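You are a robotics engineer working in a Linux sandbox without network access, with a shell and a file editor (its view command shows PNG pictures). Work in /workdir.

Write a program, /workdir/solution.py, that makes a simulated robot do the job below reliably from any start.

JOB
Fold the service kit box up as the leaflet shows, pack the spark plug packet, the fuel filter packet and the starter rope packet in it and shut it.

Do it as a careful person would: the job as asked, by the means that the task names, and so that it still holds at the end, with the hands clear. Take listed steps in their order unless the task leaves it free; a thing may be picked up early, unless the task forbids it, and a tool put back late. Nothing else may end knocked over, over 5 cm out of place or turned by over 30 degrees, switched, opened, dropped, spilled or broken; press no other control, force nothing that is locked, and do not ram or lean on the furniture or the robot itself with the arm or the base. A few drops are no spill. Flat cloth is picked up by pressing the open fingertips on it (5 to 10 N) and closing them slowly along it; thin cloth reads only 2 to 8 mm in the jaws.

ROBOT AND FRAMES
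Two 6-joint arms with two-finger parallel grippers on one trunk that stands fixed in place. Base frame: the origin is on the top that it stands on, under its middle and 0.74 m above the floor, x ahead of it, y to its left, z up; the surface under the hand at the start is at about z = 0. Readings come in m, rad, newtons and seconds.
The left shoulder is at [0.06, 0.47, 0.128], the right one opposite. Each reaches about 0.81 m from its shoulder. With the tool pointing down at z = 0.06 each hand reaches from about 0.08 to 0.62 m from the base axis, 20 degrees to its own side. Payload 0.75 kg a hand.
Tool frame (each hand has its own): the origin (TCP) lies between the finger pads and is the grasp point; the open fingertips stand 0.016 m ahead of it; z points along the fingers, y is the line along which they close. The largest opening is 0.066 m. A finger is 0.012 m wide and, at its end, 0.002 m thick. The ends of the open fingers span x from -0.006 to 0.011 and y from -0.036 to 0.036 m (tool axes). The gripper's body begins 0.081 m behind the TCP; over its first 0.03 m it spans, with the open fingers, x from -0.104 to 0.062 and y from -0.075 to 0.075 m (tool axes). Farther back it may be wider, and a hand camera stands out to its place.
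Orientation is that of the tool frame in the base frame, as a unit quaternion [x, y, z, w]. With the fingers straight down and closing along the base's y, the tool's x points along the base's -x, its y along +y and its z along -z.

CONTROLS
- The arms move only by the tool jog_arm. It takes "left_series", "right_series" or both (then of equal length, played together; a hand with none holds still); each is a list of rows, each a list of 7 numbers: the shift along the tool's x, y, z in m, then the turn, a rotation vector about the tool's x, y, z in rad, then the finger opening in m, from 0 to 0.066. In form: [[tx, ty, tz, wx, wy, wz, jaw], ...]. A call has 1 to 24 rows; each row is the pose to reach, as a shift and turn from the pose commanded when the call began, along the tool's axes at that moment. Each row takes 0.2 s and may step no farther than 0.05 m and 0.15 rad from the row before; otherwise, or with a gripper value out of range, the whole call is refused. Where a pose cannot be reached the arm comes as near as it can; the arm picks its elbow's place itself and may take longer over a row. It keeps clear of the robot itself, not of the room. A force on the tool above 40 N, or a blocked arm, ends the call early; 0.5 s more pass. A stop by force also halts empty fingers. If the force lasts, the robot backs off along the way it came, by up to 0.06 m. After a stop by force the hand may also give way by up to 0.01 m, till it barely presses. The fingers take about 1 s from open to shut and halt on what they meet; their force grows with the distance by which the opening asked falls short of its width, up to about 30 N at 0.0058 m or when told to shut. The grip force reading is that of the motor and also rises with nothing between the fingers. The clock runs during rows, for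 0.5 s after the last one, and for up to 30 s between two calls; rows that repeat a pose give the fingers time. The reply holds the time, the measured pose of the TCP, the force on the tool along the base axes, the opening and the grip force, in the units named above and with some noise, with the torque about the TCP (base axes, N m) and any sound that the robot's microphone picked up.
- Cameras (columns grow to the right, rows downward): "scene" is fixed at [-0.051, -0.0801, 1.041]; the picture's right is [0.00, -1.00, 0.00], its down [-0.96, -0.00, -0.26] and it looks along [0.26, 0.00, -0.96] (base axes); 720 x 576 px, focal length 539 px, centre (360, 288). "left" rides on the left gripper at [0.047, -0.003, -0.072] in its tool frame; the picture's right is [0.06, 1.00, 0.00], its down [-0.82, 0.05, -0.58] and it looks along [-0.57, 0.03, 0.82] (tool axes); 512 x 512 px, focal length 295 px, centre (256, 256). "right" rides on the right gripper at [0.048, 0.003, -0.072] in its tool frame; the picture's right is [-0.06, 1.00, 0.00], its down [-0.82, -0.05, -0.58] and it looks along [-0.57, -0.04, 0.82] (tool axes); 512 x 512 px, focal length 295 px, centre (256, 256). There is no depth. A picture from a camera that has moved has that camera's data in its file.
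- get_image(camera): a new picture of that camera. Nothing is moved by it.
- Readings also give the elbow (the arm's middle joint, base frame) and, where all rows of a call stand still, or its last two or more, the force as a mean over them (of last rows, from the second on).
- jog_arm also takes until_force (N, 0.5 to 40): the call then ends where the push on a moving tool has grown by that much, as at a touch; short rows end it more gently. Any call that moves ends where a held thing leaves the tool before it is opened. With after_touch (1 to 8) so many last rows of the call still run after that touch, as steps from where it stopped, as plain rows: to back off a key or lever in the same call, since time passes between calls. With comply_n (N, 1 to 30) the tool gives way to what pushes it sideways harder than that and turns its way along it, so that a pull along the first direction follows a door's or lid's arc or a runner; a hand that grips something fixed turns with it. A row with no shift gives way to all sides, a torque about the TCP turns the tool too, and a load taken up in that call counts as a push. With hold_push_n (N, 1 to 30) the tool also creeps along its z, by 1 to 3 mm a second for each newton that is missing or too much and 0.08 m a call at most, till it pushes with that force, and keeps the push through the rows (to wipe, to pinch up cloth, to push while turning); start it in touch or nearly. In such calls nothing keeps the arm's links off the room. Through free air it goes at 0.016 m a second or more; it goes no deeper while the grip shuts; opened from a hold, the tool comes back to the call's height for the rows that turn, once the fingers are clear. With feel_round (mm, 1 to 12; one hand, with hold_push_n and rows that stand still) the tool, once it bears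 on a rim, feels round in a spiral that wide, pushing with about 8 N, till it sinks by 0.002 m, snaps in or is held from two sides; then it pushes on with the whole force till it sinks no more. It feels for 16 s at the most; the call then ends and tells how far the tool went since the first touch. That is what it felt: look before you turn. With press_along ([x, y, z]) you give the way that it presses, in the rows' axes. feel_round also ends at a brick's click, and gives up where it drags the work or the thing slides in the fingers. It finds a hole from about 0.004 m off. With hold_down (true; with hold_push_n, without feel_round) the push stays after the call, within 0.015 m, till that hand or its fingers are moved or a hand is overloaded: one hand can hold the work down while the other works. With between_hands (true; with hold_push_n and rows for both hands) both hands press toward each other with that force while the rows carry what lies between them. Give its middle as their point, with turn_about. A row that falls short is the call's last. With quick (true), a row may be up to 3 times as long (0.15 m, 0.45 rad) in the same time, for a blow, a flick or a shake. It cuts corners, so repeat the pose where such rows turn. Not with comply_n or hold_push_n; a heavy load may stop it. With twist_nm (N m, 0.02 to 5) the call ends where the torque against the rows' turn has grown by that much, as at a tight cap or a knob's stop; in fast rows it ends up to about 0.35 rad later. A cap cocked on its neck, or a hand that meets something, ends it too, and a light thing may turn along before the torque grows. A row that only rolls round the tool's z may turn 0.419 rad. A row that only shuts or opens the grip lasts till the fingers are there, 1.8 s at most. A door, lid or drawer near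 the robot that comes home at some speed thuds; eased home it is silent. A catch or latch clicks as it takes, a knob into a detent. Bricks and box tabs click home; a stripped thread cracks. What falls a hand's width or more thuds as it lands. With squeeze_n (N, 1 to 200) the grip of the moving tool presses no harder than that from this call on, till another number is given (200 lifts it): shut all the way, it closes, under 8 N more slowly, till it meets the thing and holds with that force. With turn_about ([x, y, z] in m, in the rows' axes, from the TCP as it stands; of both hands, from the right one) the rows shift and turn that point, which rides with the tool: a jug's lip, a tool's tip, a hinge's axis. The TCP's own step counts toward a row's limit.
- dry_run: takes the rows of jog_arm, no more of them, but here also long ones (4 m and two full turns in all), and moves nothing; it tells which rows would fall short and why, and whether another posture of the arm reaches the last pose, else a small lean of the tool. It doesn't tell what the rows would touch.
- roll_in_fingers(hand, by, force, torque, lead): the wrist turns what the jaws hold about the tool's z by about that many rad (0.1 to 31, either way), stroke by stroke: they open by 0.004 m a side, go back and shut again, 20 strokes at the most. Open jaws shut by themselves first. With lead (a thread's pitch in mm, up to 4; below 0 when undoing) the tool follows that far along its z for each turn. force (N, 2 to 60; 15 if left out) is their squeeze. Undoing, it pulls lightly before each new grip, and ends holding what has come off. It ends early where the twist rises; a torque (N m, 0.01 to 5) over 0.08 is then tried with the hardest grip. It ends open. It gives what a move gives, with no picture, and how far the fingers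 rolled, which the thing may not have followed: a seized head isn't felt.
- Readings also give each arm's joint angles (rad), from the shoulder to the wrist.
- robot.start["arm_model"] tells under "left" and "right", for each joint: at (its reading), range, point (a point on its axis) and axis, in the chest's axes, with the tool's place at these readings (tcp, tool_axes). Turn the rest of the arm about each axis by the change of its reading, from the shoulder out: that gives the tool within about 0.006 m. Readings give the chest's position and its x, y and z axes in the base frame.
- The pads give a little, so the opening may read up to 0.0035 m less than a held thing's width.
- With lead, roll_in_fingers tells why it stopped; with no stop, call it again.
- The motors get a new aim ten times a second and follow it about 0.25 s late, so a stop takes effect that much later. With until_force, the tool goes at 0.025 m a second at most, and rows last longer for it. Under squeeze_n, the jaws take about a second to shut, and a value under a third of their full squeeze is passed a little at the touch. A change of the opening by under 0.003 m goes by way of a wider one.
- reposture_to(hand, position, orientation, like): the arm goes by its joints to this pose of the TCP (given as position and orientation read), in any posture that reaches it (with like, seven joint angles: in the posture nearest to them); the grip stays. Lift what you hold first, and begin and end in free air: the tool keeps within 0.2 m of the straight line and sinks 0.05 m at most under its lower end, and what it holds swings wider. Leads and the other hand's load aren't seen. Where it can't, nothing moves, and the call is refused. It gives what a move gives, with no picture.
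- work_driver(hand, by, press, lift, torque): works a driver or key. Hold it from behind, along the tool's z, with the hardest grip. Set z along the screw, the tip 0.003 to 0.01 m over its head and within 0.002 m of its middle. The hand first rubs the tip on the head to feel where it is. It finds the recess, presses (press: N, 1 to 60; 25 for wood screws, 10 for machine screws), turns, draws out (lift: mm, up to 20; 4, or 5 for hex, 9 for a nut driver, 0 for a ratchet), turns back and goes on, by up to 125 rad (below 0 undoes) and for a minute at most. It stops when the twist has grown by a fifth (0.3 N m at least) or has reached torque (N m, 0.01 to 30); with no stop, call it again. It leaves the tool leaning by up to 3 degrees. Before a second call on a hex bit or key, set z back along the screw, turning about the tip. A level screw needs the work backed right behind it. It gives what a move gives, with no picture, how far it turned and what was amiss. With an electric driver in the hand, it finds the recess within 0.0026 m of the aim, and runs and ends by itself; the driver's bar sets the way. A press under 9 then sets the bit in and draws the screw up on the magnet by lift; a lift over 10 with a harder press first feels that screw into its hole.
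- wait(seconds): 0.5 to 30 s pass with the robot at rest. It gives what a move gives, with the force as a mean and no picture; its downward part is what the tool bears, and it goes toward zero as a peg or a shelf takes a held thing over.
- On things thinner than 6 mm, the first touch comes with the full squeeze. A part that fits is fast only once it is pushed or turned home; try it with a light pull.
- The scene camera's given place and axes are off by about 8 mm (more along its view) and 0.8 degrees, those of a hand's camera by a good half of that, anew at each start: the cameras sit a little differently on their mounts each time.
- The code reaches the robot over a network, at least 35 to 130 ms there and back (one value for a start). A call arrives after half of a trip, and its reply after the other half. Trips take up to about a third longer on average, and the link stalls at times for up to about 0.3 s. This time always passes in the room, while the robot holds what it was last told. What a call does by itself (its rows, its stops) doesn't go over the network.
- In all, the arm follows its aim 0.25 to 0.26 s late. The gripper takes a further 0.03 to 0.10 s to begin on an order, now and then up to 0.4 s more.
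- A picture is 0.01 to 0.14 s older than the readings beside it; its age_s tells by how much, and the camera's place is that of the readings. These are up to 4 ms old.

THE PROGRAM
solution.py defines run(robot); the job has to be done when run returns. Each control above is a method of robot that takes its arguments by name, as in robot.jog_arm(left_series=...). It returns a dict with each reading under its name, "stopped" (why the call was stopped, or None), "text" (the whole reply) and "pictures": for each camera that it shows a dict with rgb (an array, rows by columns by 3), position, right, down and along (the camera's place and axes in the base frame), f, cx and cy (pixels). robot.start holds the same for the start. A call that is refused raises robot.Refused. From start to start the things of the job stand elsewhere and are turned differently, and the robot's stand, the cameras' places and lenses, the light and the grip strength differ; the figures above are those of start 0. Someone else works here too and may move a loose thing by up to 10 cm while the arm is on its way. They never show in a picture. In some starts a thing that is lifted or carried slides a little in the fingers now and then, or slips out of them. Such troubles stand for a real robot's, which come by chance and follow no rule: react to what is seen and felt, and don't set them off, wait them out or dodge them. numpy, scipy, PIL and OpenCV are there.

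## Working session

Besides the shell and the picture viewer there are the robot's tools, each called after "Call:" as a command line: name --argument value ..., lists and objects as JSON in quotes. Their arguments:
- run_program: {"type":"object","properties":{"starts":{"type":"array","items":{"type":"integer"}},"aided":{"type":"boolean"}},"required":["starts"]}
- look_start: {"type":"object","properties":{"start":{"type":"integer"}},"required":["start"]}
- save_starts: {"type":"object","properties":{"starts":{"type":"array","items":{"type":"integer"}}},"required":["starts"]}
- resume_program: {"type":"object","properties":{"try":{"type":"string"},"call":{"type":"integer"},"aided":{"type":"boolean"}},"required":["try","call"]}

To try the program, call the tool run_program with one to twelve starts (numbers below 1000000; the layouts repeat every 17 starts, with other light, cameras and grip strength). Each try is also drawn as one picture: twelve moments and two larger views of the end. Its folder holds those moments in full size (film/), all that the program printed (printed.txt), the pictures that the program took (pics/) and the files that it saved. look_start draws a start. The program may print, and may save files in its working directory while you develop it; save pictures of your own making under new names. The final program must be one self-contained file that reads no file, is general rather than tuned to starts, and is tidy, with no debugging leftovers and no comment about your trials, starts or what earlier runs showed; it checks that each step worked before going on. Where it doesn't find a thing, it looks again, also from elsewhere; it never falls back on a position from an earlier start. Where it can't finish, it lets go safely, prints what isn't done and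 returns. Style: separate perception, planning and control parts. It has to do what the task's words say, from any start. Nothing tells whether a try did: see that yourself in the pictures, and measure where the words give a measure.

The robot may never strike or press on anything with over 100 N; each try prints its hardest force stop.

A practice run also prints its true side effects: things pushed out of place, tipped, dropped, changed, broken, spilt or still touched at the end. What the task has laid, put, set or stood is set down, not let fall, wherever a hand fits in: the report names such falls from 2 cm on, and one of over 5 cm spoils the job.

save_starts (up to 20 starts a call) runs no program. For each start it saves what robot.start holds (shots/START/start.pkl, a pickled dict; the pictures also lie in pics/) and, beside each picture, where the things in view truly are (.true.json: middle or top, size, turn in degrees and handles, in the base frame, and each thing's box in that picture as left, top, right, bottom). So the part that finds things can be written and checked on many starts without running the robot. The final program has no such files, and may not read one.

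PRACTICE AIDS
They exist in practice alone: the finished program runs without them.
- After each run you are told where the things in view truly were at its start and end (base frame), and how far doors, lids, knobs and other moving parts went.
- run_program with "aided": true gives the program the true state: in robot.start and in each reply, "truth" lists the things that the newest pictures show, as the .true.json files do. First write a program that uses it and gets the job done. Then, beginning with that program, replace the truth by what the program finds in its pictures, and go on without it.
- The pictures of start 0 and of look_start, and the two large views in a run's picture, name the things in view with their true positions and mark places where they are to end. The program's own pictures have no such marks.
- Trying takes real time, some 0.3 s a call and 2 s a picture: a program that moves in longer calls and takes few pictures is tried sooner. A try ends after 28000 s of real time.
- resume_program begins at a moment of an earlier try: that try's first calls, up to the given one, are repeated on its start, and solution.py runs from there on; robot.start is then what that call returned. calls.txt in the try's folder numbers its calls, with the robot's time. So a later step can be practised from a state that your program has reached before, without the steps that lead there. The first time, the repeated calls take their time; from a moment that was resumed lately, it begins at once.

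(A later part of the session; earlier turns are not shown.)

```bash
cd /workdir; wc -l src/*; ls dev
```

```text
   428 src/10_geometry.py
   419 src/20_perception.py
   137 src/25_things.py
   393 src/30_strokes.py
   359 src/40_planner.py
   201 src/50_servo.py
   599 src/60_job.py
  2536 total
__pycache__
an.py
ba.pkl
ba.py
bx.py
cal.py
cg.py
core.py
cs.py
d.py
dv.py
ed.py
ex.py
f2.py
fing.py
fr.py
h.py
hist.py
kfit.py
kfit2.py
kfit3.py
kfit4.py
kin0.py
kp.py
kp2.py
lg.py
lib0.py
mont.py
o.py
old_perception.txt
ov.py
t_est.py
t_plan.py
t_plan2.py
tc.py
tf.py
tl.py
tl2.py
tp.py
ts.py
ts2.py
tt.py
tt2.py
vv.py
w.py
x.py
x1.py
```

```bash
cd /workdir; cat src/10_geometry.py; cat src/30_strokes.py | head -330
```

```text
import contextlib
import copy
import functools
import itertools
import re
from collections import Counter, namedtuple

import cv2
import numpy as np
from scipy.optimize import least_squares
from scipy.sparse import csgraph, csr_matrix
from scipy.spatial.distance import cdist
from scipy.spatial.transform import Rotation

# ======================================================================================
# Geometry: poses (4 x 4 matrices), the arms and the carton
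# ======================================================================================

EX, EY, EZ = np.eye(3)
HANDS = ("left", "right")
OTHER = {"left": "right", "right": "left"}
DEG = np.pi / 180


def unit(v):
    v = np.asarray(v, float)
    return v / np.maximum(np.linalg.norm(v, axis=-1, keepdims=True), 1e-12)


def rotation(vector):
    angle = max(float(np.dot(vector, vector)) ** 0.5, 1e-12)
    x, y, z = np.divide(vector, angle)
    K = np.array([[0, -z, y], [z, 0, -x], [-y, x, 0]])
    return np.eye(3) + np.sin(angle) * K + (1 - np.cos(angle)) * K @ K


def rotation_vector(matrix):
    return Rotation.from_matrix(matrix).as_rotvec()


def pose(position=(0, 0, 0), axes=np.eye(3)):
    T = np.eye(4)
    T[:3, :3], T[:3, 3] = axes, position
    return T


def inverse(T):
    return pose(-T[:3, :3].T @ T[:3, 3], T[:3, :3].T)


def transform(T, points):
    return np.asarray(points, float) @ T[:3, :3].T + T[:3, 3]


def _about(axis, angle):
    c, s = np.cos(angle), np.sin(angle)
    i, j = (axis + 1) % 3, (axis + 2) % 3
    R = np.zeros(np.shape(angle) + (3, 3))
    R[..., axis, axis] = 1
    R[..., i, i] = R[..., j, j] = c
    R[..., j, i], R[..., i, j] = s, -s
    return R


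def table_pose(x, y, yaw):
    T = np.zeros(np.shape(yaw) + (4, 4))
    T[..., :3, :3], T[..., 0, 3], T[..., 1, 3], T[..., 3, 3] = _about(2, yaw), x, y, 1
    return T


def table_place(T):
    return np.array([T[0, 3], T[1, 3], np.arctan2(T[1, 0], T[0, 0])])


def raised(T, height):
    return pose(height * EZ) @ T


def withdrawn(T, distance):
    return T @ pose(-distance * EZ)


def tool_axes(pointing, closing):
    """Tool orientation from the way the fingers point and the line along which they close."""
    z = unit(pointing)
    y = unit(closing - z * (z @ closing))
    return np.column_stack([np.cross(y, z), y, z])


def blend(A, B, t):
    turn = rotation_vector(A[:3, :3].T @ B[:3, :3])
    return pose(A[:3, 3] + t * (B[:3, 3] - A[:3, 3]), A[:3, :3] @ rotation(t * turn))


def wrap(angle):
    return (angle + np.pi) % (2 * np.pi) - np.pi


# ---- arms ----------------------------------------------------------------------------

SHOULDER = {"left": np.array([0.06, 0.47, 0.128]), "right": np.array([0.06, -0.47, 0.128])}
SENSE = {"left": -1.0, "right": 1.0}
UPPER_ARM, FOREARM, HAND_LENGTH, ELBOW_SET = 0.3059, 0.3, 0.2, 0.1962
JOINT_LOW = np.array([-2.9, -1.7, 0.35, -2.0, 0.3, -2.95])
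JOINT_HIGH = np.array([2.9, 1.14, 3.0, 2.0, 2.1, 2.95])
JOINT_STIFFNESS = np.array([155, 260, 230, 55, 62, 30.0])      # N m per rad
JOINT_FRICTION = np.array([0.15, 2.6, 2.0, 0.1, 0.2, 0.05])     # N m, as it shows in the force reading
JAW_OPEN = 0.066
TIP = np.array([0.0035, 0.0, 0.0155])      # middle of the shut fingertips in the tool frame
NO_FORCE = np.zeros(3)

Waypoint = namedtuple("Waypoint", "pose jaw force", defaults=(None, NO_FORCE))


def arm_chain(hand, q):
    """Tool poses, elbows and wrists for joint angles q (..., 6)."""
    q, s = np.asarray(q, float), SENSE[hand]
    waist = _about(2, s * q[..., 0])
    elbow = SHOULDER[hand] + UPPER_ARM * (waist @ _about(1, q[..., 1] + ELBOW_SET))[..., 2]
    forearm = waist @ _about(1, q[..., 1] + q[..., 2])
    wrist = elbow + FOREARM * forearm[..., 2]
    R = forearm @ _about(2, s * q[..., 3]) @ _about(1, q[..., 4]) @ _about(2, s * q[..., 5])
    T = np.zeros(q.shape[:-1] + (4, 4))
    T[..., :3, :3], T[..., :3, 3], T[..., 3, 3] = R, wrist + HAND_LENGTH * R[..., 2], 1
    return T, elbow, wrist


def forward(hand, q):
    return arm_chain(hand, q)[0]


def solve_joints(hand, T):
    """Joint angles (elbow up, wrist bent forward) for tool poses T (..., 4, 4); a pose out of
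    reach gives the stretched arm, which lies outside the joint limits."""
    s, R = SENSE[hand], T[..., :3, :3]
    d = T[..., :3, 3] - HAND_LENGTH * R[..., 2] - SHOULDER[hand]
    yaw = np.arctan2(d[..., 1], d[..., 0])
    cos = np.clip(((d * d).sum(-1) - UPPER_ARM ** 2 - FOREARM ** 2) / (2 * UPPER_ARM * FOREARM), -1, 1)
    bend = np.arccos(cos)
    lift = (np.arctan2(np.hypot(d[..., 0], d[..., 1]), d[..., 2])
            - np.arctan2(FOREARM * np.sin(bend), UPPER_ARM + FOREARM * cos))
    M = np.swapaxes(_about(2, yaw) @ _about(1, lift + bend), -1, -2) @ R
    return np.stack([s * yaw, lift - ELBOW_SET, bend + ELBOW_SET, s * np.arctan2(M[..., 1, 2], M[..., 0, 2]),
                     np.arccos(np.clip(M[..., 2, 2], -1, 1)), s * np.arctan2(M[..., 2, 1], -M[..., 2, 0])], -1)


def joint_margin(q):
    return np.minimum(q - JOINT_LOW, JOINT_HIGH - q).min(-1)


def joint_axes(hand, q):
    """Direction of each joint's axis and a point on it."""
    (T, elbow, wrist), s = arm_chain(hand, q), SENSE[hand]
    waist = _about(2, s * q[0])
    forearm = waist @ _about(1, q[1] + q[2])
    axes = [s * EZ, waist[:, 1], waist[:, 1], s * forearm[:, 2], (forearm @ _about(2, s * q[3]))[:, 1], s * T[:3, 2]]
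    return np.array(axes), np.array([SHOULDER[hand], SHOULDER[hand], elbow, wrist, wrist, wrist])


def gravity_torque(hand, q):
    (T, elbow, wrist), (axes, points) = arm_chain(hand, q), joint_axes(hand, q)
    links = [(0.8, 0.35 * SHOULDER[hand] + 0.65 * elbow, 2), (0.75, 0.4 * elbow + 0.6 * wrist, 3),
             (0.65, wrist + T[:3, :3] @ [-0.01, 0, 0.085], 6)]
    torque = np.zeros(6)
    for mass, centre, n in links:
        torque[:n] += (np.cross(centre - points[:n], -9.81 * mass * EZ) * axes[:n]).sum(1)
    return torque


def joint_yield(hand, q, force):
    """How far the joints give way when the fingertips exert force."""
    axes, points = joint_axes(hand, q)
    return np.cross(axes, transform(forward(hand, q), TIP) - points) @ force / JOINT_STIFFNESS


def bracing(force):
    """The force of the hand that holds the carton down while the other exerts force; the table's friction helps it."""
    return np.r_[-0.6 * force[:2], -16.0 - 0.6 * max(force[2], 0)]


def friction_force(hand, q, heading):
    """What the joints' friction adds to the force that the arm believes it exerts."""
    axes, points = joint_axes(hand, q)
    return np.linalg.solve(np.hstack([np.cross(axes, forward(hand, q)[:3, 3] - points), axes]), JOINT_FRICTION * heading)[:3]


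def push_reading(hand, q, force):
    """About what the arm reads while it builds up force against the friction of its shoulder and elbow; q is (..., 6)."""
    T, elbow, wrist = arm_chain(hand, q)
    axis = unit(np.cross(EZ, wrist - SHOULDER[hand]))
    a, b = (JOINT_FRICTION[j] * np.sign((np.cross(axis, T[..., :3, 3] - joint) * force).sum(-1, keepdims=True))
            for j, joint in ((1, SHOULDER[hand]), (2, elbow)))
    friction = (a * (wrist - elbow) - b * (wrist - SHOULDER[hand])) / (UPPER_ARM * FOREARM * np.sin(q[..., 2:3] - ELBOW_SET) + 1e-6)
    return np.linalg.norm(force + friction, axis=-1)


def fingertip(side, jaw):
    """Middle of one fingertip's inner edge in the tool frame; side 0 gives the point between both."""
    return TIP + side * jaw / 2 * EY


def tool_at(point, axes, tool_point=TIP):
    """The tool pose that puts tool_point on point."""
    return pose(np.asarray(point, float) - axes @ tool_point, axes)


# Balls that enclose the robot: x, y, z in the tool frame and radius, in mm.
_FINGER = np.array([(3.5, 2, 10, 5.5), (3.5, 3.5, 0, 8), (3.5, 6, -15, 11), (3.5, 9, -34, 15), (3.5, 13, -55, 19),
                    (0, 21, -72, 20)])
_PALM = np.array([(0, y, -93, 29) for y in (-50, -25, 0, 25, 50)]
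                 + [(47, 0, -72, 22), (-82, 0, -108, 31), (-48, 0, -112, 28), (0, 0, -130, 36), (0, 0, -168, 36), (0, 0, -200, 40)])
GRIPPER_BALLS = np.vstack([np.stack([_FINGER, _FINGER * [1, -1, 1, 1]], 1).reshape(-1, 4), _PALM]) / 1000
JAW_TRAVEL = np.outer([0.5, -0.5] * len(_FINGER) + [0] * len(_PALM), EY)
ABOVE_TIPS, ABOVE_FINGERS = slice(4, None), slice(2 * len(_FINGER), None)


def balls_of(centres, radius):
    return np.concatenate([centres, np.broadcast_to(radius, np.shape(centres)[:-1])[..., None]], -1)


def gripper_balls(T, jaw):
    local = GRIPPER_BALLS[:, :3] + np.asarray(jaw, float)[..., None, None] * JAW_TRAVEL
    return balls_of(local @ np.swapaxes(T[..., :3, :3], -1, -2) + T[..., None, :3, 3], GRIPPER_BALLS[:, 3])


def arm_balls(hand, q, jaw):
    T, elbow, wrist = arm_chain(hand, q)
    links = [wrist + t * (elbow - wrist) for t in (0.17, 0.34, 0.5, 0.67, 0.84, 1)]
    links += [elbow + t * (SHOULDER[hand] - elbow) for t in (0.2, 0.4)]
    return np.concatenate([gripper_balls(T, jaw), balls_of(np.stack(links, -2), 0.045)], -2)


def gap_between(balls, others):
    """Least gap between each group of balls (..., n, 4) and the others (m, 4)."""
    others = np.reshape(others, (-1, 4))
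    if not len(others):
        return np.ones(balls.shape[:-2])
    parts = np.array_split(balls.reshape(-1, 4), 1 + balls.size * len(others) // 4000000)
    gaps = np.concatenate([(cdist(part[:, :3], others[:, :3]) - others[:, 3]).min(1) - part[:, 3] for part in parts])
    return gaps.reshape(balls.shape[:-1]).min(-1)


# ---- carton --------------------------------------------------------------------------
# Carton frame: origin on the table under the middle of the floor, x across, y towards the lid.

CARD = 0.003
HALF_WIDTH, HALF_DEPTH, RIM = 0.0965, 0.0616, 0.050
EAR_HINGE, WING_HINGE, LID_HINGE, FLAP_HINGE = 0.0584, 0.092, 0.1085, 0.2216

Panel = namedtuple("Panel", "parent hinge outward outline cut")


def _panel(parent, hinge, outward, corners, creases, mirror=1):
    """corners run anticlockwise, in mm on the flat blank; creases numbers the sides that are not cut."""
    outline = np.array(corners, float) * [mirror, 1] / 1000
    cut = [(outline[i], outline[(i + 1) % len(outline)])[::mirror] for i in range(len(outline)) if i not in creases]
    return Panel(parent, np.array([hinge[0] * mirror, hinge[1], CARD / 2]),
                 np.array([outward[0] * mirror, outward[1], 0.0]), outline[::mirror], cut)


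def _both_halves(corners):
    return corners + [(-x, y) for x, y in corners[::-1]]


def _blank():
    floor = _panel(None, (0, 0), (0, 1), _both_halves([(96.5, -61.6), (96.5, 61.6)]), range(4))
    for x0, x1 in ((0.035, 0.0715), (-0.0715, -0.035)):
        slot = np.array([(x0, -0.0528), (x1, -0.0528), (x1, -0.0571), (x0, -0.0571)])
        floor.cut.extend(zip(slot, np.roll(slot, -1, 0)))
    panels = {
        "floor": floor,
        "front wall": _panel("floor", (0, -HALF_DEPTH), (0, -1), _both_halves([(98.2, -109.2), (98.2, -61.6)]), (1, 3)),
        "wall top": _panel("front wall", (0, -0.1087), (0, -1), _both_halves([(93.9, -115.6), (94.3, -109.2)]), (1, 3)),
        "inner wall": _panel("wall top", (0, -0.1156), (0, -1), _both_halves(
            [(36.2, -160.8), (37.2, -163.8), (69.4, -163.8), (70.4, -160.8), (91.2, -160.8), (93.9, -115.6)]), (5,)),
        "back wall": _panel("floor", (0, HALF_DEPTH), (0, 1), _both_halves([(96.9, 61.6), (96.9, 108.5)]), (1, 3)),
        "lid": _panel("back wall", (0, LID_HINGE), (0, 1), _both_halves([(93, 108.5), (93, 222.5)]), range(4)),
        "flap": _panel("lid", (0, FLAP_HINGE), (0, 1), _both_halves([(87.5, 222.5), (75.9, 261.8)]), (3,)),
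    }
    for name, s in (("left", -1), ("right", 1)):
        side = name + " side"
        panels[side] = _panel("floor", (HALF_WIDTH, 0), (1, 0),
                              [(96.5, -58.4), (143.9, -58.4), (143.9, 58.4), (96.5, 58.4)], (0, 2, 3), s)
        panels[name + " front ear"] = _panel(
            side, (0.121, -EAR_HINGE), (0, -1),
            [(99.9, -58.4), (99.9, -118.3), (131.9, -118.3), (142, -98.2), (142, -58.4)], (4,), s)
        panels[name + " back ear"] = _panel(
            side, (0.121, EAR_HINGE), (0, 1), [(99.9, 58.4), (142, 58.4), (142, 93.3), (132, 113.4), (99.9, 113.4)], (0,), s)
        panels[name + " wing"] = _panel(
            "lid", (WING_HINGE, 0.165), (1, 0), [(93, 115.5), (102.5, 117.7), (114.8, 129.4), (123.8, 143.3),
                                                 (131.5, 158.6), (131.5, 200.9), (93, 216)], (6,), s)
    return panels


PANELS = _blank()
FLAT = {name: 0.0 for name in PANELS}
HINGE_AXES = {name: np.cross(panel.outward, EZ) for name, panel in PANELS.items()}


def crease_turn(name, angle):
    """What a fold by angle (any shape) does to a panel, seen from its parent."""
    axis, hinge, T = np.abs(HINGE_AXES[name]).argmax(), PANELS[name].hinge, np.zeros(np.shape(angle) + (4, 4))
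    T[..., :3, :3] = _about(axis, angle * HINGE_AXES[name][axis])
    T[..., :3, 3], T[..., 3, 3] = hinge - T[..., :3, :3] @ hinge, 1
    return T


def panel_pose(angles, name):
    """The pose that takes a panel's points from the flat blank to their folded places."""
    return panel_pose(angles, PANELS[name].parent) @ crease_turn(name, angles[name]) if PANELS[name].parent else np.eye(4)


def panel_poses(angles):
    poses = {"floor": np.eye(4)}
    for name, panel in list(PANELS.items())[1:]:
        poses[name] = poses[panel.parent] @ crease_turn(name, angles[name])
    return poses


def family(name):
    """A panel and all that hang on it."""
    return {name}.union(*(family(child) for child, panel in PANELS.items() if panel.parent == name))


NUMBERS = {name: number for number, name in enumerate(PANELS)}
CARRIES = np.array([[part in family(name) and name != "floor" for part in PANELS] for name in PANELS])


def folded(name, fold):
    """The angles that make up a fold. The narrow wall top and the inner wall go together, under the latter's name;
    the lower of their creases takes the fold first."""
    if name != "inner wall":
        return {name: fold}
    lower = min(max(fold / 2, fold - 20 * DEG), 90 * DEG)
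    return {"wall top": lower, "inner wall": fold - lower}


def fold_of(angles, name):
    return sum(angles[part] for part in folded(name, 0))


ROLLED = {"front wall": 89.5 * DEG, "wall top": 86 * DEG, "inner wall": 93 * DEG}


def is_rolled(angles):
    """Whether the front stands as it only does with its tabs in their slots."""
    return angles["front wall"] > 80 * DEG and fold_of(angles, "inner wall") > 155 * DEG


def inside_outline(outline, points):
    """Which of the points (..., 2) lie in the polygon."""
    a, b = outline, np.roll(outline, -1, 0)
    x, y = points[..., 0, None], points[..., 1, None]
    crossing = a[:, 0] + (y - a[:, 1]) * (b[:, 0] - a[:, 0]) / np.where(b[:, 1] == a[:, 1], 1, b[:, 1] - a[:, 1])
    return (((a[:, 1] > y) != (b[:, 1] > y)) & (x < crossing)).sum(-1) % 2 == 1


def along_segments(segments, spacing):
    """Evenly spread points on line segments, with the direction of the segment at each."""
    points, directions = [], []
< truncated lines 361-523 >
... out + 0.045 * EZ, JAW_OPEN)],
            "reach": [at(first + 0.016 * out + 0.004 * EZ, JAW_OPEN), at(first + 0.004 * out, JAW_OPEN)],
            "work": fold,
            "back": back,
            "leave": [at(clear, max(narrow, 0.04)), at(clear + 0.01 * out + 0.02 * EZ, JAW_OPEN)]}


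def ear_stroke(angles, name, roll, tilt):
    """Pinch an ear from above, turn it about its crease well past square, and let it spring back."""
    ear, side = PANELS[name], PANELS[name].parent
    up = PANELS[side].outward
    grasp = ear.hinge * [0, 1, 1] + up * (HALF_WIDTH + 0.028) + 0.046 * ear.outward

    def at(side_angle, ear_angle, jaw, back=0.0):
        T = panel_pose({**angles, side: side_angle, name: ear_angle}, name)
        axes = tool_axes(rotation(EZ * tilt) @ -up, roll * EZ)
        return Waypoint(T @ tool_at(grasp + back * up, axes), jaw)

    start, stand, square, end = angles[name], angles[side], 90 * DEG, (172 if angles["inner wall"] > 60 * DEG else 165) * DEG
    return {"hover": [at(stand, start, JAW_OPEN, 0.05)],
            "reach": [at(stand, start, 0.04)],
            "work": [at(np.interp(k, [0, 4], [stand, square]), e, 0.0) for k, e in enumerate(np.linspace(start, end, 14))],
            "back": [at(square, e, 0.0) for e in np.linspace(end, 95 * DEG, 6)[1:]],
            "leave": [at(square, 90 * DEG, 0.025), at(square, 90 * DEG, 0.025, 0.05)]}


def raise_stroke(angles, wing, end, first_slant, roll):
    """Pinch a wing and swing the lid and the back wall up by it. The wing may pivot between the pads;
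    the slant is that of the tool towards the flap."""
    grasp = np.array([PANELS[wing].outward[0] * (WING_HINGE + 0.027), 0.167, CARD / 2])

    def at(wall, slant, jaw, back=0.0):
        lid = panel_pose({**angles, "back wall": wall}, "lid")
        axes = tool_axes(-EZ * np.cos(slant) - EY * np.sin(slant), roll * EX)
        point = transform(crease_turn(wing, angles[wing]), grasp)
        return Waypoint(lid @ pose(point - back * axes[:, 2], axes), jaw)

    start, rest, last_slant = angles["back wall"], rest_after(end) + 6 * DEG, 43 * DEG
    walls = np.linspace(start, end, 13)
    slants = np.minimum(first_slant + walls - start, last_slant)
    freed = np.interp(rest, walls, slants)
    return {"hover": [at(start, first_slant, JAW_OPEN, 0.06)],
            "reach": [at(start, first_slant, 0.03, 0.03), at(start, first_slant, 0.03)],
            "work": [at(wall, slant, 0.0) for wall, slant in zip(walls, slants)],
            "back": [at(wall, slant, 0.0) for wall, slant in zip(walls[::-1], slants[::-1]) if wall > rest] + [at(rest, freed, 0.0)],
            "leave": [at(rest, freed, 0.02), at(rest, freed, 0.02, 0.06)]}


def roll_stroke(angles, x, roll, tilt):
    """Roll the inner wall over with the inner fingertip while the outer one backs the front wall, and pinch it home."""
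    def at(wall, rolled, lean, forward=0, down=0, away=0.0):
        T = panel_pose({**angles, **front_angles(wall, rolled)}, "inner wall")
        point = transform(T, [x, np.interp(rolled, (110, 155), (-0.1476, -0.155)), -away])
        jaw = max(point[1] + HALF_DEPTH + CARD / 2, 0.04 * (rolled < 110), 0.008) / np.cos(lean * DEG)
        return Waypoint(tool_at(point, leaning(EY, lean * DEG, roll, tilt), fingertip(roll, jaw)), jaw - 0.002, np.array([0, forward, -down]))

    wall, rolled = angles["front wall"] / DEG, (angles["wall top"] + angles["inner wall"]) / DEG
    rising = [at(wall + t * (88 - wall), rolled + t * (max(rolled, 92) - rolled), 32, 4 * t, 5 * t) for t in np.linspace(0, 1, 7)]
    near, tabs_down = at(wall, rolled, 32, away=0.008), at(89, 160, 0)
    # the tabs catch on the floor, and get past it only when the pinched wall is drawn upwards
    return {"hover": [Waypoint(pose([0, -0.02, 0.035]) @ near.pose, JAW_OPEN)],
            "reach": [near],
            "work": rising + [at(*state) for state in ((88, 110, 22, 5, 8), (88, 125, 13, 4, 9), (88, 140, 6, 3, 8), (89, 155, 0, 2, 6))],
            "tuck": [Waypoint(tabs_down.pose, 0.0, np.array([0, -0.4, 1]) * pull) for pull in (0, 3, 6, 9, 12, 12, 15, 15, 15)],
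            "leave": [Waypoint(at(90, 180, 0).pose, jaw) for jaw in (0.0, 0.03)] + [Waypoint(raised(tabs_down.pose, 0.065), 0.03)]}


def latch_stroke(x, roll, tilt):
    """Press on top of the rolled front wall till its tabs sink into the slots."""
    axes = leaning(EY, 0, roll, tilt)
    T = tool_at([x, -0.057, RIM + 0.001 + tip_drop(axes)], axes)
    return {"hover": [Waypoint(raised(T, 0.06), JAW_OPEN)],
            "reach": [Waypoint(raised(T, 0.02), 0.0), Waypoint(raised(T, 0.004), 0.0)],
            "work": [Waypoint(T, 0.0, -push * EZ) for push in (0, 6, 12, 17, 22, 26, 26, 26)],
            "leave": [Waypoint(T, 0.0), Waypoint(raised(T, 0.05), 0.04)]}


def shut_stroke(angles, x, roll, tilt):
    """Bring the lid over with the outer finger, tuck the flap in with the inner one, and press the lid down."""
    ridge, rest = np.array([x, FLAP_HINGE, -0.002]), angles["flap"] / DEG

    def waypoint(point, lean, jaw, force):
        axes = leaning(-EY, lean, roll, tilt)
        return Waypoint(tool_at(point + tip_drop(axes) * EZ, axes, fingertip(-roll, jaw)), jaw, force)

    def pushing(wall, lid, lean, away=0.0):
        folds = {"back wall": wall * DEG, "lid": lid * DEG}
        point, crease = behind(angles, folds, "lid", ridge, 0.026, lean), "back wall" if wall < 90 else "lid"
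        return waypoint(point + away * EY, lean, JAW_OPEN, 0.6 * folding_force({**angles, **folds, crease: angles[crease]}, {crease: folds[crease]}, point))

    def straddling(wall, lid, flap, back, down, push=0.0, slack=0.0):
        """One fingertip on the lid, back mm from the ridge, and one on the flap, down mm from it."""
        shape = {**angles, "back wall": wall * DEG, "lid": lid * DEG, "flap": flap * DEG}
        outer = transform(panel_pose(shape, "lid"), ridge - back / 1000 * EY)
        inner = transform(panel_pose(shape, "flap"), ridge * [1, 1, 0] + down / 1000 * EY)
        force = 0.6 * folding_force({**shape, "lid": 0.0}, {"lid": lid * DEG}, outer) + push * EY
        span = inner - outer
        return waypoint(outer, np.arctan2(span[2], -span[1]), min(np.linalg.norm(span) + slack, JAW_OPEN), force)

    wall, lid = angles["back wall"] / DEG, min(angles["lid"] / DEG + 6, 45)
    lean = 20 * DEG
    near, down = pushing(wall, angles["lid"] / DEG, lean, 0.022), waypoint(np.array([x, -0.022, RIM + 0.001]), 4 * DEG, 0.05, -10 * EZ)
    return {"hover": [Waypoint(withdrawn(near.pose, 0.085), JAW_OPEN)],
            "reach": [near._replace(force=NO_FORCE)],
            "work": [pushing(a, lid, lean) for a in np.linspace(wall, 91, 7)] + [pushing(91, a, lean) for a in np.linspace(lid, 50, 6)[1:]],
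            "tuck": ([straddling(90 - 6 * t, 50 + 12 * t, rest + t * (106 - rest), 26 + 12 * t, 26 + 5 * t, 4 * t) for t in np.linspace(0, 1, 5)]
                     + [straddling(84, 70, 107, 38, 30, 4), straddling(84, 76, 106, 38, 28, 4), straddling(85, 79, 102, 38, 21, 3)]),
            "home": [straddling(86, 82, 98, 38, 15, 2), straddling(87, 85, 90, 36, 7, 0, 0.008), down, down],
            "leave": [down._replace(force=NO_FORCE), Waypoint(raised(down.pose, 0.02), JAW_OPEN), Waypoint(raised(down.pose, 0.09), JAW_OPEN)]}


def pointing_down(bearing, lean, quarter_turns):
    return rotation(bearing * DEG * EZ) @ rotation((180 + lean) * DEG * EY) @ rotation(quarter_turns * np.pi / 2 * EZ)


def flat_holds(xs, ys):
    """Ways to press the fingertips on level card, at a grid of points given in mm."""
    holds = []
    for lean, spacing in ((0, 360), (22, 45), (38, 30), (52, 30)):
        for bearing, roll in itertools.product(range(0, 360, spacing), range(4)):
            axes = pointing_down(bearing, lean, roll)
            corner = TIP - np.sign(axes[2].round(2)) * [0.005, 0.002, 0]
            holds += [Hold(tool_at([x / 1000, y / 1000, CARD], axes, corner), lean / 400, 0.004) for x in xs for y in ys]
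    return holds


def wall_holds():
    """Ways to press the fingertips on an end of the front wall, with their edge level across its top."""
    holds = []
    for s, turn, lean, roll in itertools.product((-1, 1), (-20, 0, 20, 38), (35, 48, 60), (1, -1)):
        inward = rotation(-s * turn * DEG * EZ) @ (-s * EX)
        point = np.array([s * 0.086, -0.0575, RIM]) + 0.002 * rotation(np.cross(inward, EZ) * lean * DEG) @ inward
        holds.append(Hold(tool_at(point, leaning(inward, lean * DEG, roll, 0)), lean / 600 + abs(turn) / 300, 0.004))
    return holds


def _flap_site(name):
    """Hinge point, length, places along the edge to work at, and hold points for a panel that starts on the table."""
    if name == "inner wall":
        return np.array([0, -0.112, 0]), 0.0488, (0, -0.022, 0.022), flat_holds((-45, 0, 45), (-10, 25))
    hinge, s = PANELS[name].hinge, PANELS[name].outward[0]
    if name == "flap":
        return hinge, 0.0402, (0, -0.045, 0.045), flat_holds((-45, 0, 45), (135, 150))
    if name.endswith("wing"):
        return hinge + 0.015 * EY, 0.0395, (0,), flat_holds((0, -35 * s, -65 * s), (140, 190))
    return hinge, 0.0474, (0, -0.03, 0.03), flat_holds((-10 * s, -45 * s), (-35, 0, 35))


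def lift_step(angles, name):
    hinge, length, places, holds = _flap_site(name)
    end = (46 if name in ("inner wall", "flap") else 40) * DEG
    folds = front_angles(0, end / DEG) if name == "inner wall" else {name: end}
    strokes = [Stroke(lift_stroke(name, hinge + along * HINGE_AXES[name], length, end, lean * DEG, roll), abs(along) + (lean - 5) / 100)
               for along in places for roll in (1, -1) for lean in (5,)]
    return Step("lift", name, strokes, holds, [angles, {**angles, **folds}, at_rest(angles, folds)], family(name) | set(folds))


def fold_step(angles, name):
    (hinge, length, places, holds), out = _flap_site(name), PANELS[name].outward
    if name == "inner wall":
        wall, rolled = angles["front wall"] / DEG, (angles["wall top"] + angles["inner wall"]) / DEG
        schedule = [front_angles(max(wall, a), max(rolled, b)) for a, b in
                    [(0, 0)] + [(a, 22) for a in range(10, 91, 10)] + [(91, b) for b in (36, 50, 64, 78, 92, 102)]]
    else:
        first, *others = {"side": (146, 132, 146, 156, 134, 150, 158, 164), "wing": (170,), "flap": (94,)}[name[-4:]]
        schedule = [{name: a} for a in np.r_[np.linspace(angles[name], first * DEG, 13), np.array(others) * DEG]]
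    edge = hinge * [1, 1, 0] + length * out
    strokes = [Stroke(fold_stroke(angles, name, edge + along * HINGE_AXES[name], schedule, lean * DEG, roll, tilt * DEG),
                      cost + abs(along) + (lean - 32) / 200)
               for along in places for lean in (32, 45) for roll in (1, -1) for tilt, cost in TILTS[:3]]
    shapes = [{**angles, **folds} for folds in schedule[::3]] + [at_rest(angles, schedule[-1])]
    if name.endswith("side"):      # the floor sets the ears back
        shapes[-1].update({ear: -35 * DEG for ear in family(name) - {name}})
    return Step("fold", name, strokes, holds, shapes, family(name) | set(schedule[0]))


def ear_step(angles, name):
    s, side = PANELS[PANELS[name].parent].outward[0], PANELS[name].parent
    holds = flat_holds((-10 * s, -45 * s), (-30, 0, 30)) + flat_holds((-50, 0, 50), [88, 140, 190] + [-135, -88] * int(angles["front wall"] < 3 * DEG))
    strokes = [Stroke(ear_stroke(angles, name, roll, tilt * DEG), cost) for roll in (1, -1) for tilt, cost in TILTS]
    shapes = [{**angles, name: a} for a in np.r_[np.linspace(angles[name], 165 * DEG, 6), 84 * DEG]]
    return Step("pinch", name, strokes, holds, shapes, {name, side})


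def raise_step(angles, name):
    end = 86 * DEG
    strokes = [Stroke(raise_stroke(angles, side + " wing", end, slant * DEG, roll), (43 - slant) / 300)
               for side in SIDES for slant in (43, 15, -10) for roll in (1, -1)]
    shapes = [{**angles, name: a} for a in np.r_[np.linspace(angles[name], end, 6), rest_after(end)]]
    return Step("pinch", name, strokes, flat_holds((-40, -15, 15, 40), (0, 15, 30)), shapes, family(name))


def roll_step(angles, name):
    strokes = [Stroke(roll_stroke(angles, x, roll, tilt * DEG), cost + abs(x))
               for x in (0, -0.015, 0.015) for roll in (1, -1) for tilt, cost in TILTS]
    shapes = [angles] + [{**angles, **front_angles(wall, rolled)} for wall, rolled in ((66, 72), (88, 92), (88, 140), (90, 180))]
    shapes.append({**angles, **front_angles(90, 180), **{part: 88 * DEG for part in PANELS if part.endswith(("side", "front ear"))}})
    return Step("roll", name, strokes, flat_holds((-50, -20, 20, 50), (10, 25)), shapes,
                set(FRONT) | {"left front ear", "right front ear"})


def latch_step(angles, name):
    strokes = [Stroke(latch_stroke(x, roll, tilt * DEG), cost + abs(x)) for x in (0, -0.04, 0.04) for roll in (1, -1) for tilt, cost in TILTS]
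    return Step("latch", name, strokes, flat_holds((-50, -20, 20, 50), (10, 25, 140)), [angles, {**angles, **front_angles(90, 180)}],
                set(FRONT) | {"left front ear", "right front ear"})


def shut_step(angles, name):
    strokes = [Stroke(shut_stroke(angles, x, roll, tilt * DEG), cost + abs(x))
               for x in (0, -0.025, 0.025) for roll in (1, -1) for tilt, cost in TILTS]
    shapes = [angles, {**angles, "back wall": angles["back wall"] / 2 + 45 * DEG}]
    shapes += [{**angles, "back wall": 90 * DEG, "lid": max(a * DEG, angles["lid"])} for a in (0, 22, 45, 90)]
    shapes[-1:-1] = [{**shapes[-1], "lid": 62 * DEG}]
    shapes[-1]["flap"] = 88 * DEG
    return Step("shut", name, strokes, wall_holds(), shapes, family("back wall"))


Handle = namedtuple("Handle", "hover grip pinch cost")


def handles(angles):
    """Ways to slide the carton: both fingertips pressed on a small flat panel, or a pinch on a side wall."""
    found, lid_flat = [], angles["back wall"] + angles["lid"] < 3 * DEG
    for side, s in SIDES.items():
        spots = [((0.107, -0.087), 0), ((0.107, 0.086), 0)] if abs(angles[side + " side"]) < 3 * DEG else []
        spots += [((0.122, 0.177), 0.3)] if lid_flat and angles[side + " wing"] < 3 * DEG else []
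        for ((x, y), cost), roll, (tilt, extra) in itertools.product(spots, (1, -1), TILTS):
            axes = leaning(EY, 0, roll, tilt * DEG)
            T = tool_at([s * x, y, CARD + tip_drop(axes)], axes)
            found.append(Handle(Waypoint(raised(T, 0.04), JAW_OPEN), Waypoint(T, 0.044, -14 * EZ), False, cost + extra))
        for y, roll, (tilt, extra) in itertools.product((0, -0.025, 0.025) * int(angles[side + " side"] > 55 * DEG), (1, -1), TILTS):
            wall = panel_pose(angles, side + " side")
            axes = tool_axes(rotation(EZ * tilt * DEG) @ (-s * EX), roll * EZ)
            hover, grip = (wall @ tool_at([s * (HALF_WIDTH + height), y, CARD / 2], axes) for height in (0.08, 0.025))
            found.append(Handle(Waypoint(hover, 0.045), Waypoint(grip, 0.03), True, extra + 4 * abs(y)))
    return found
```

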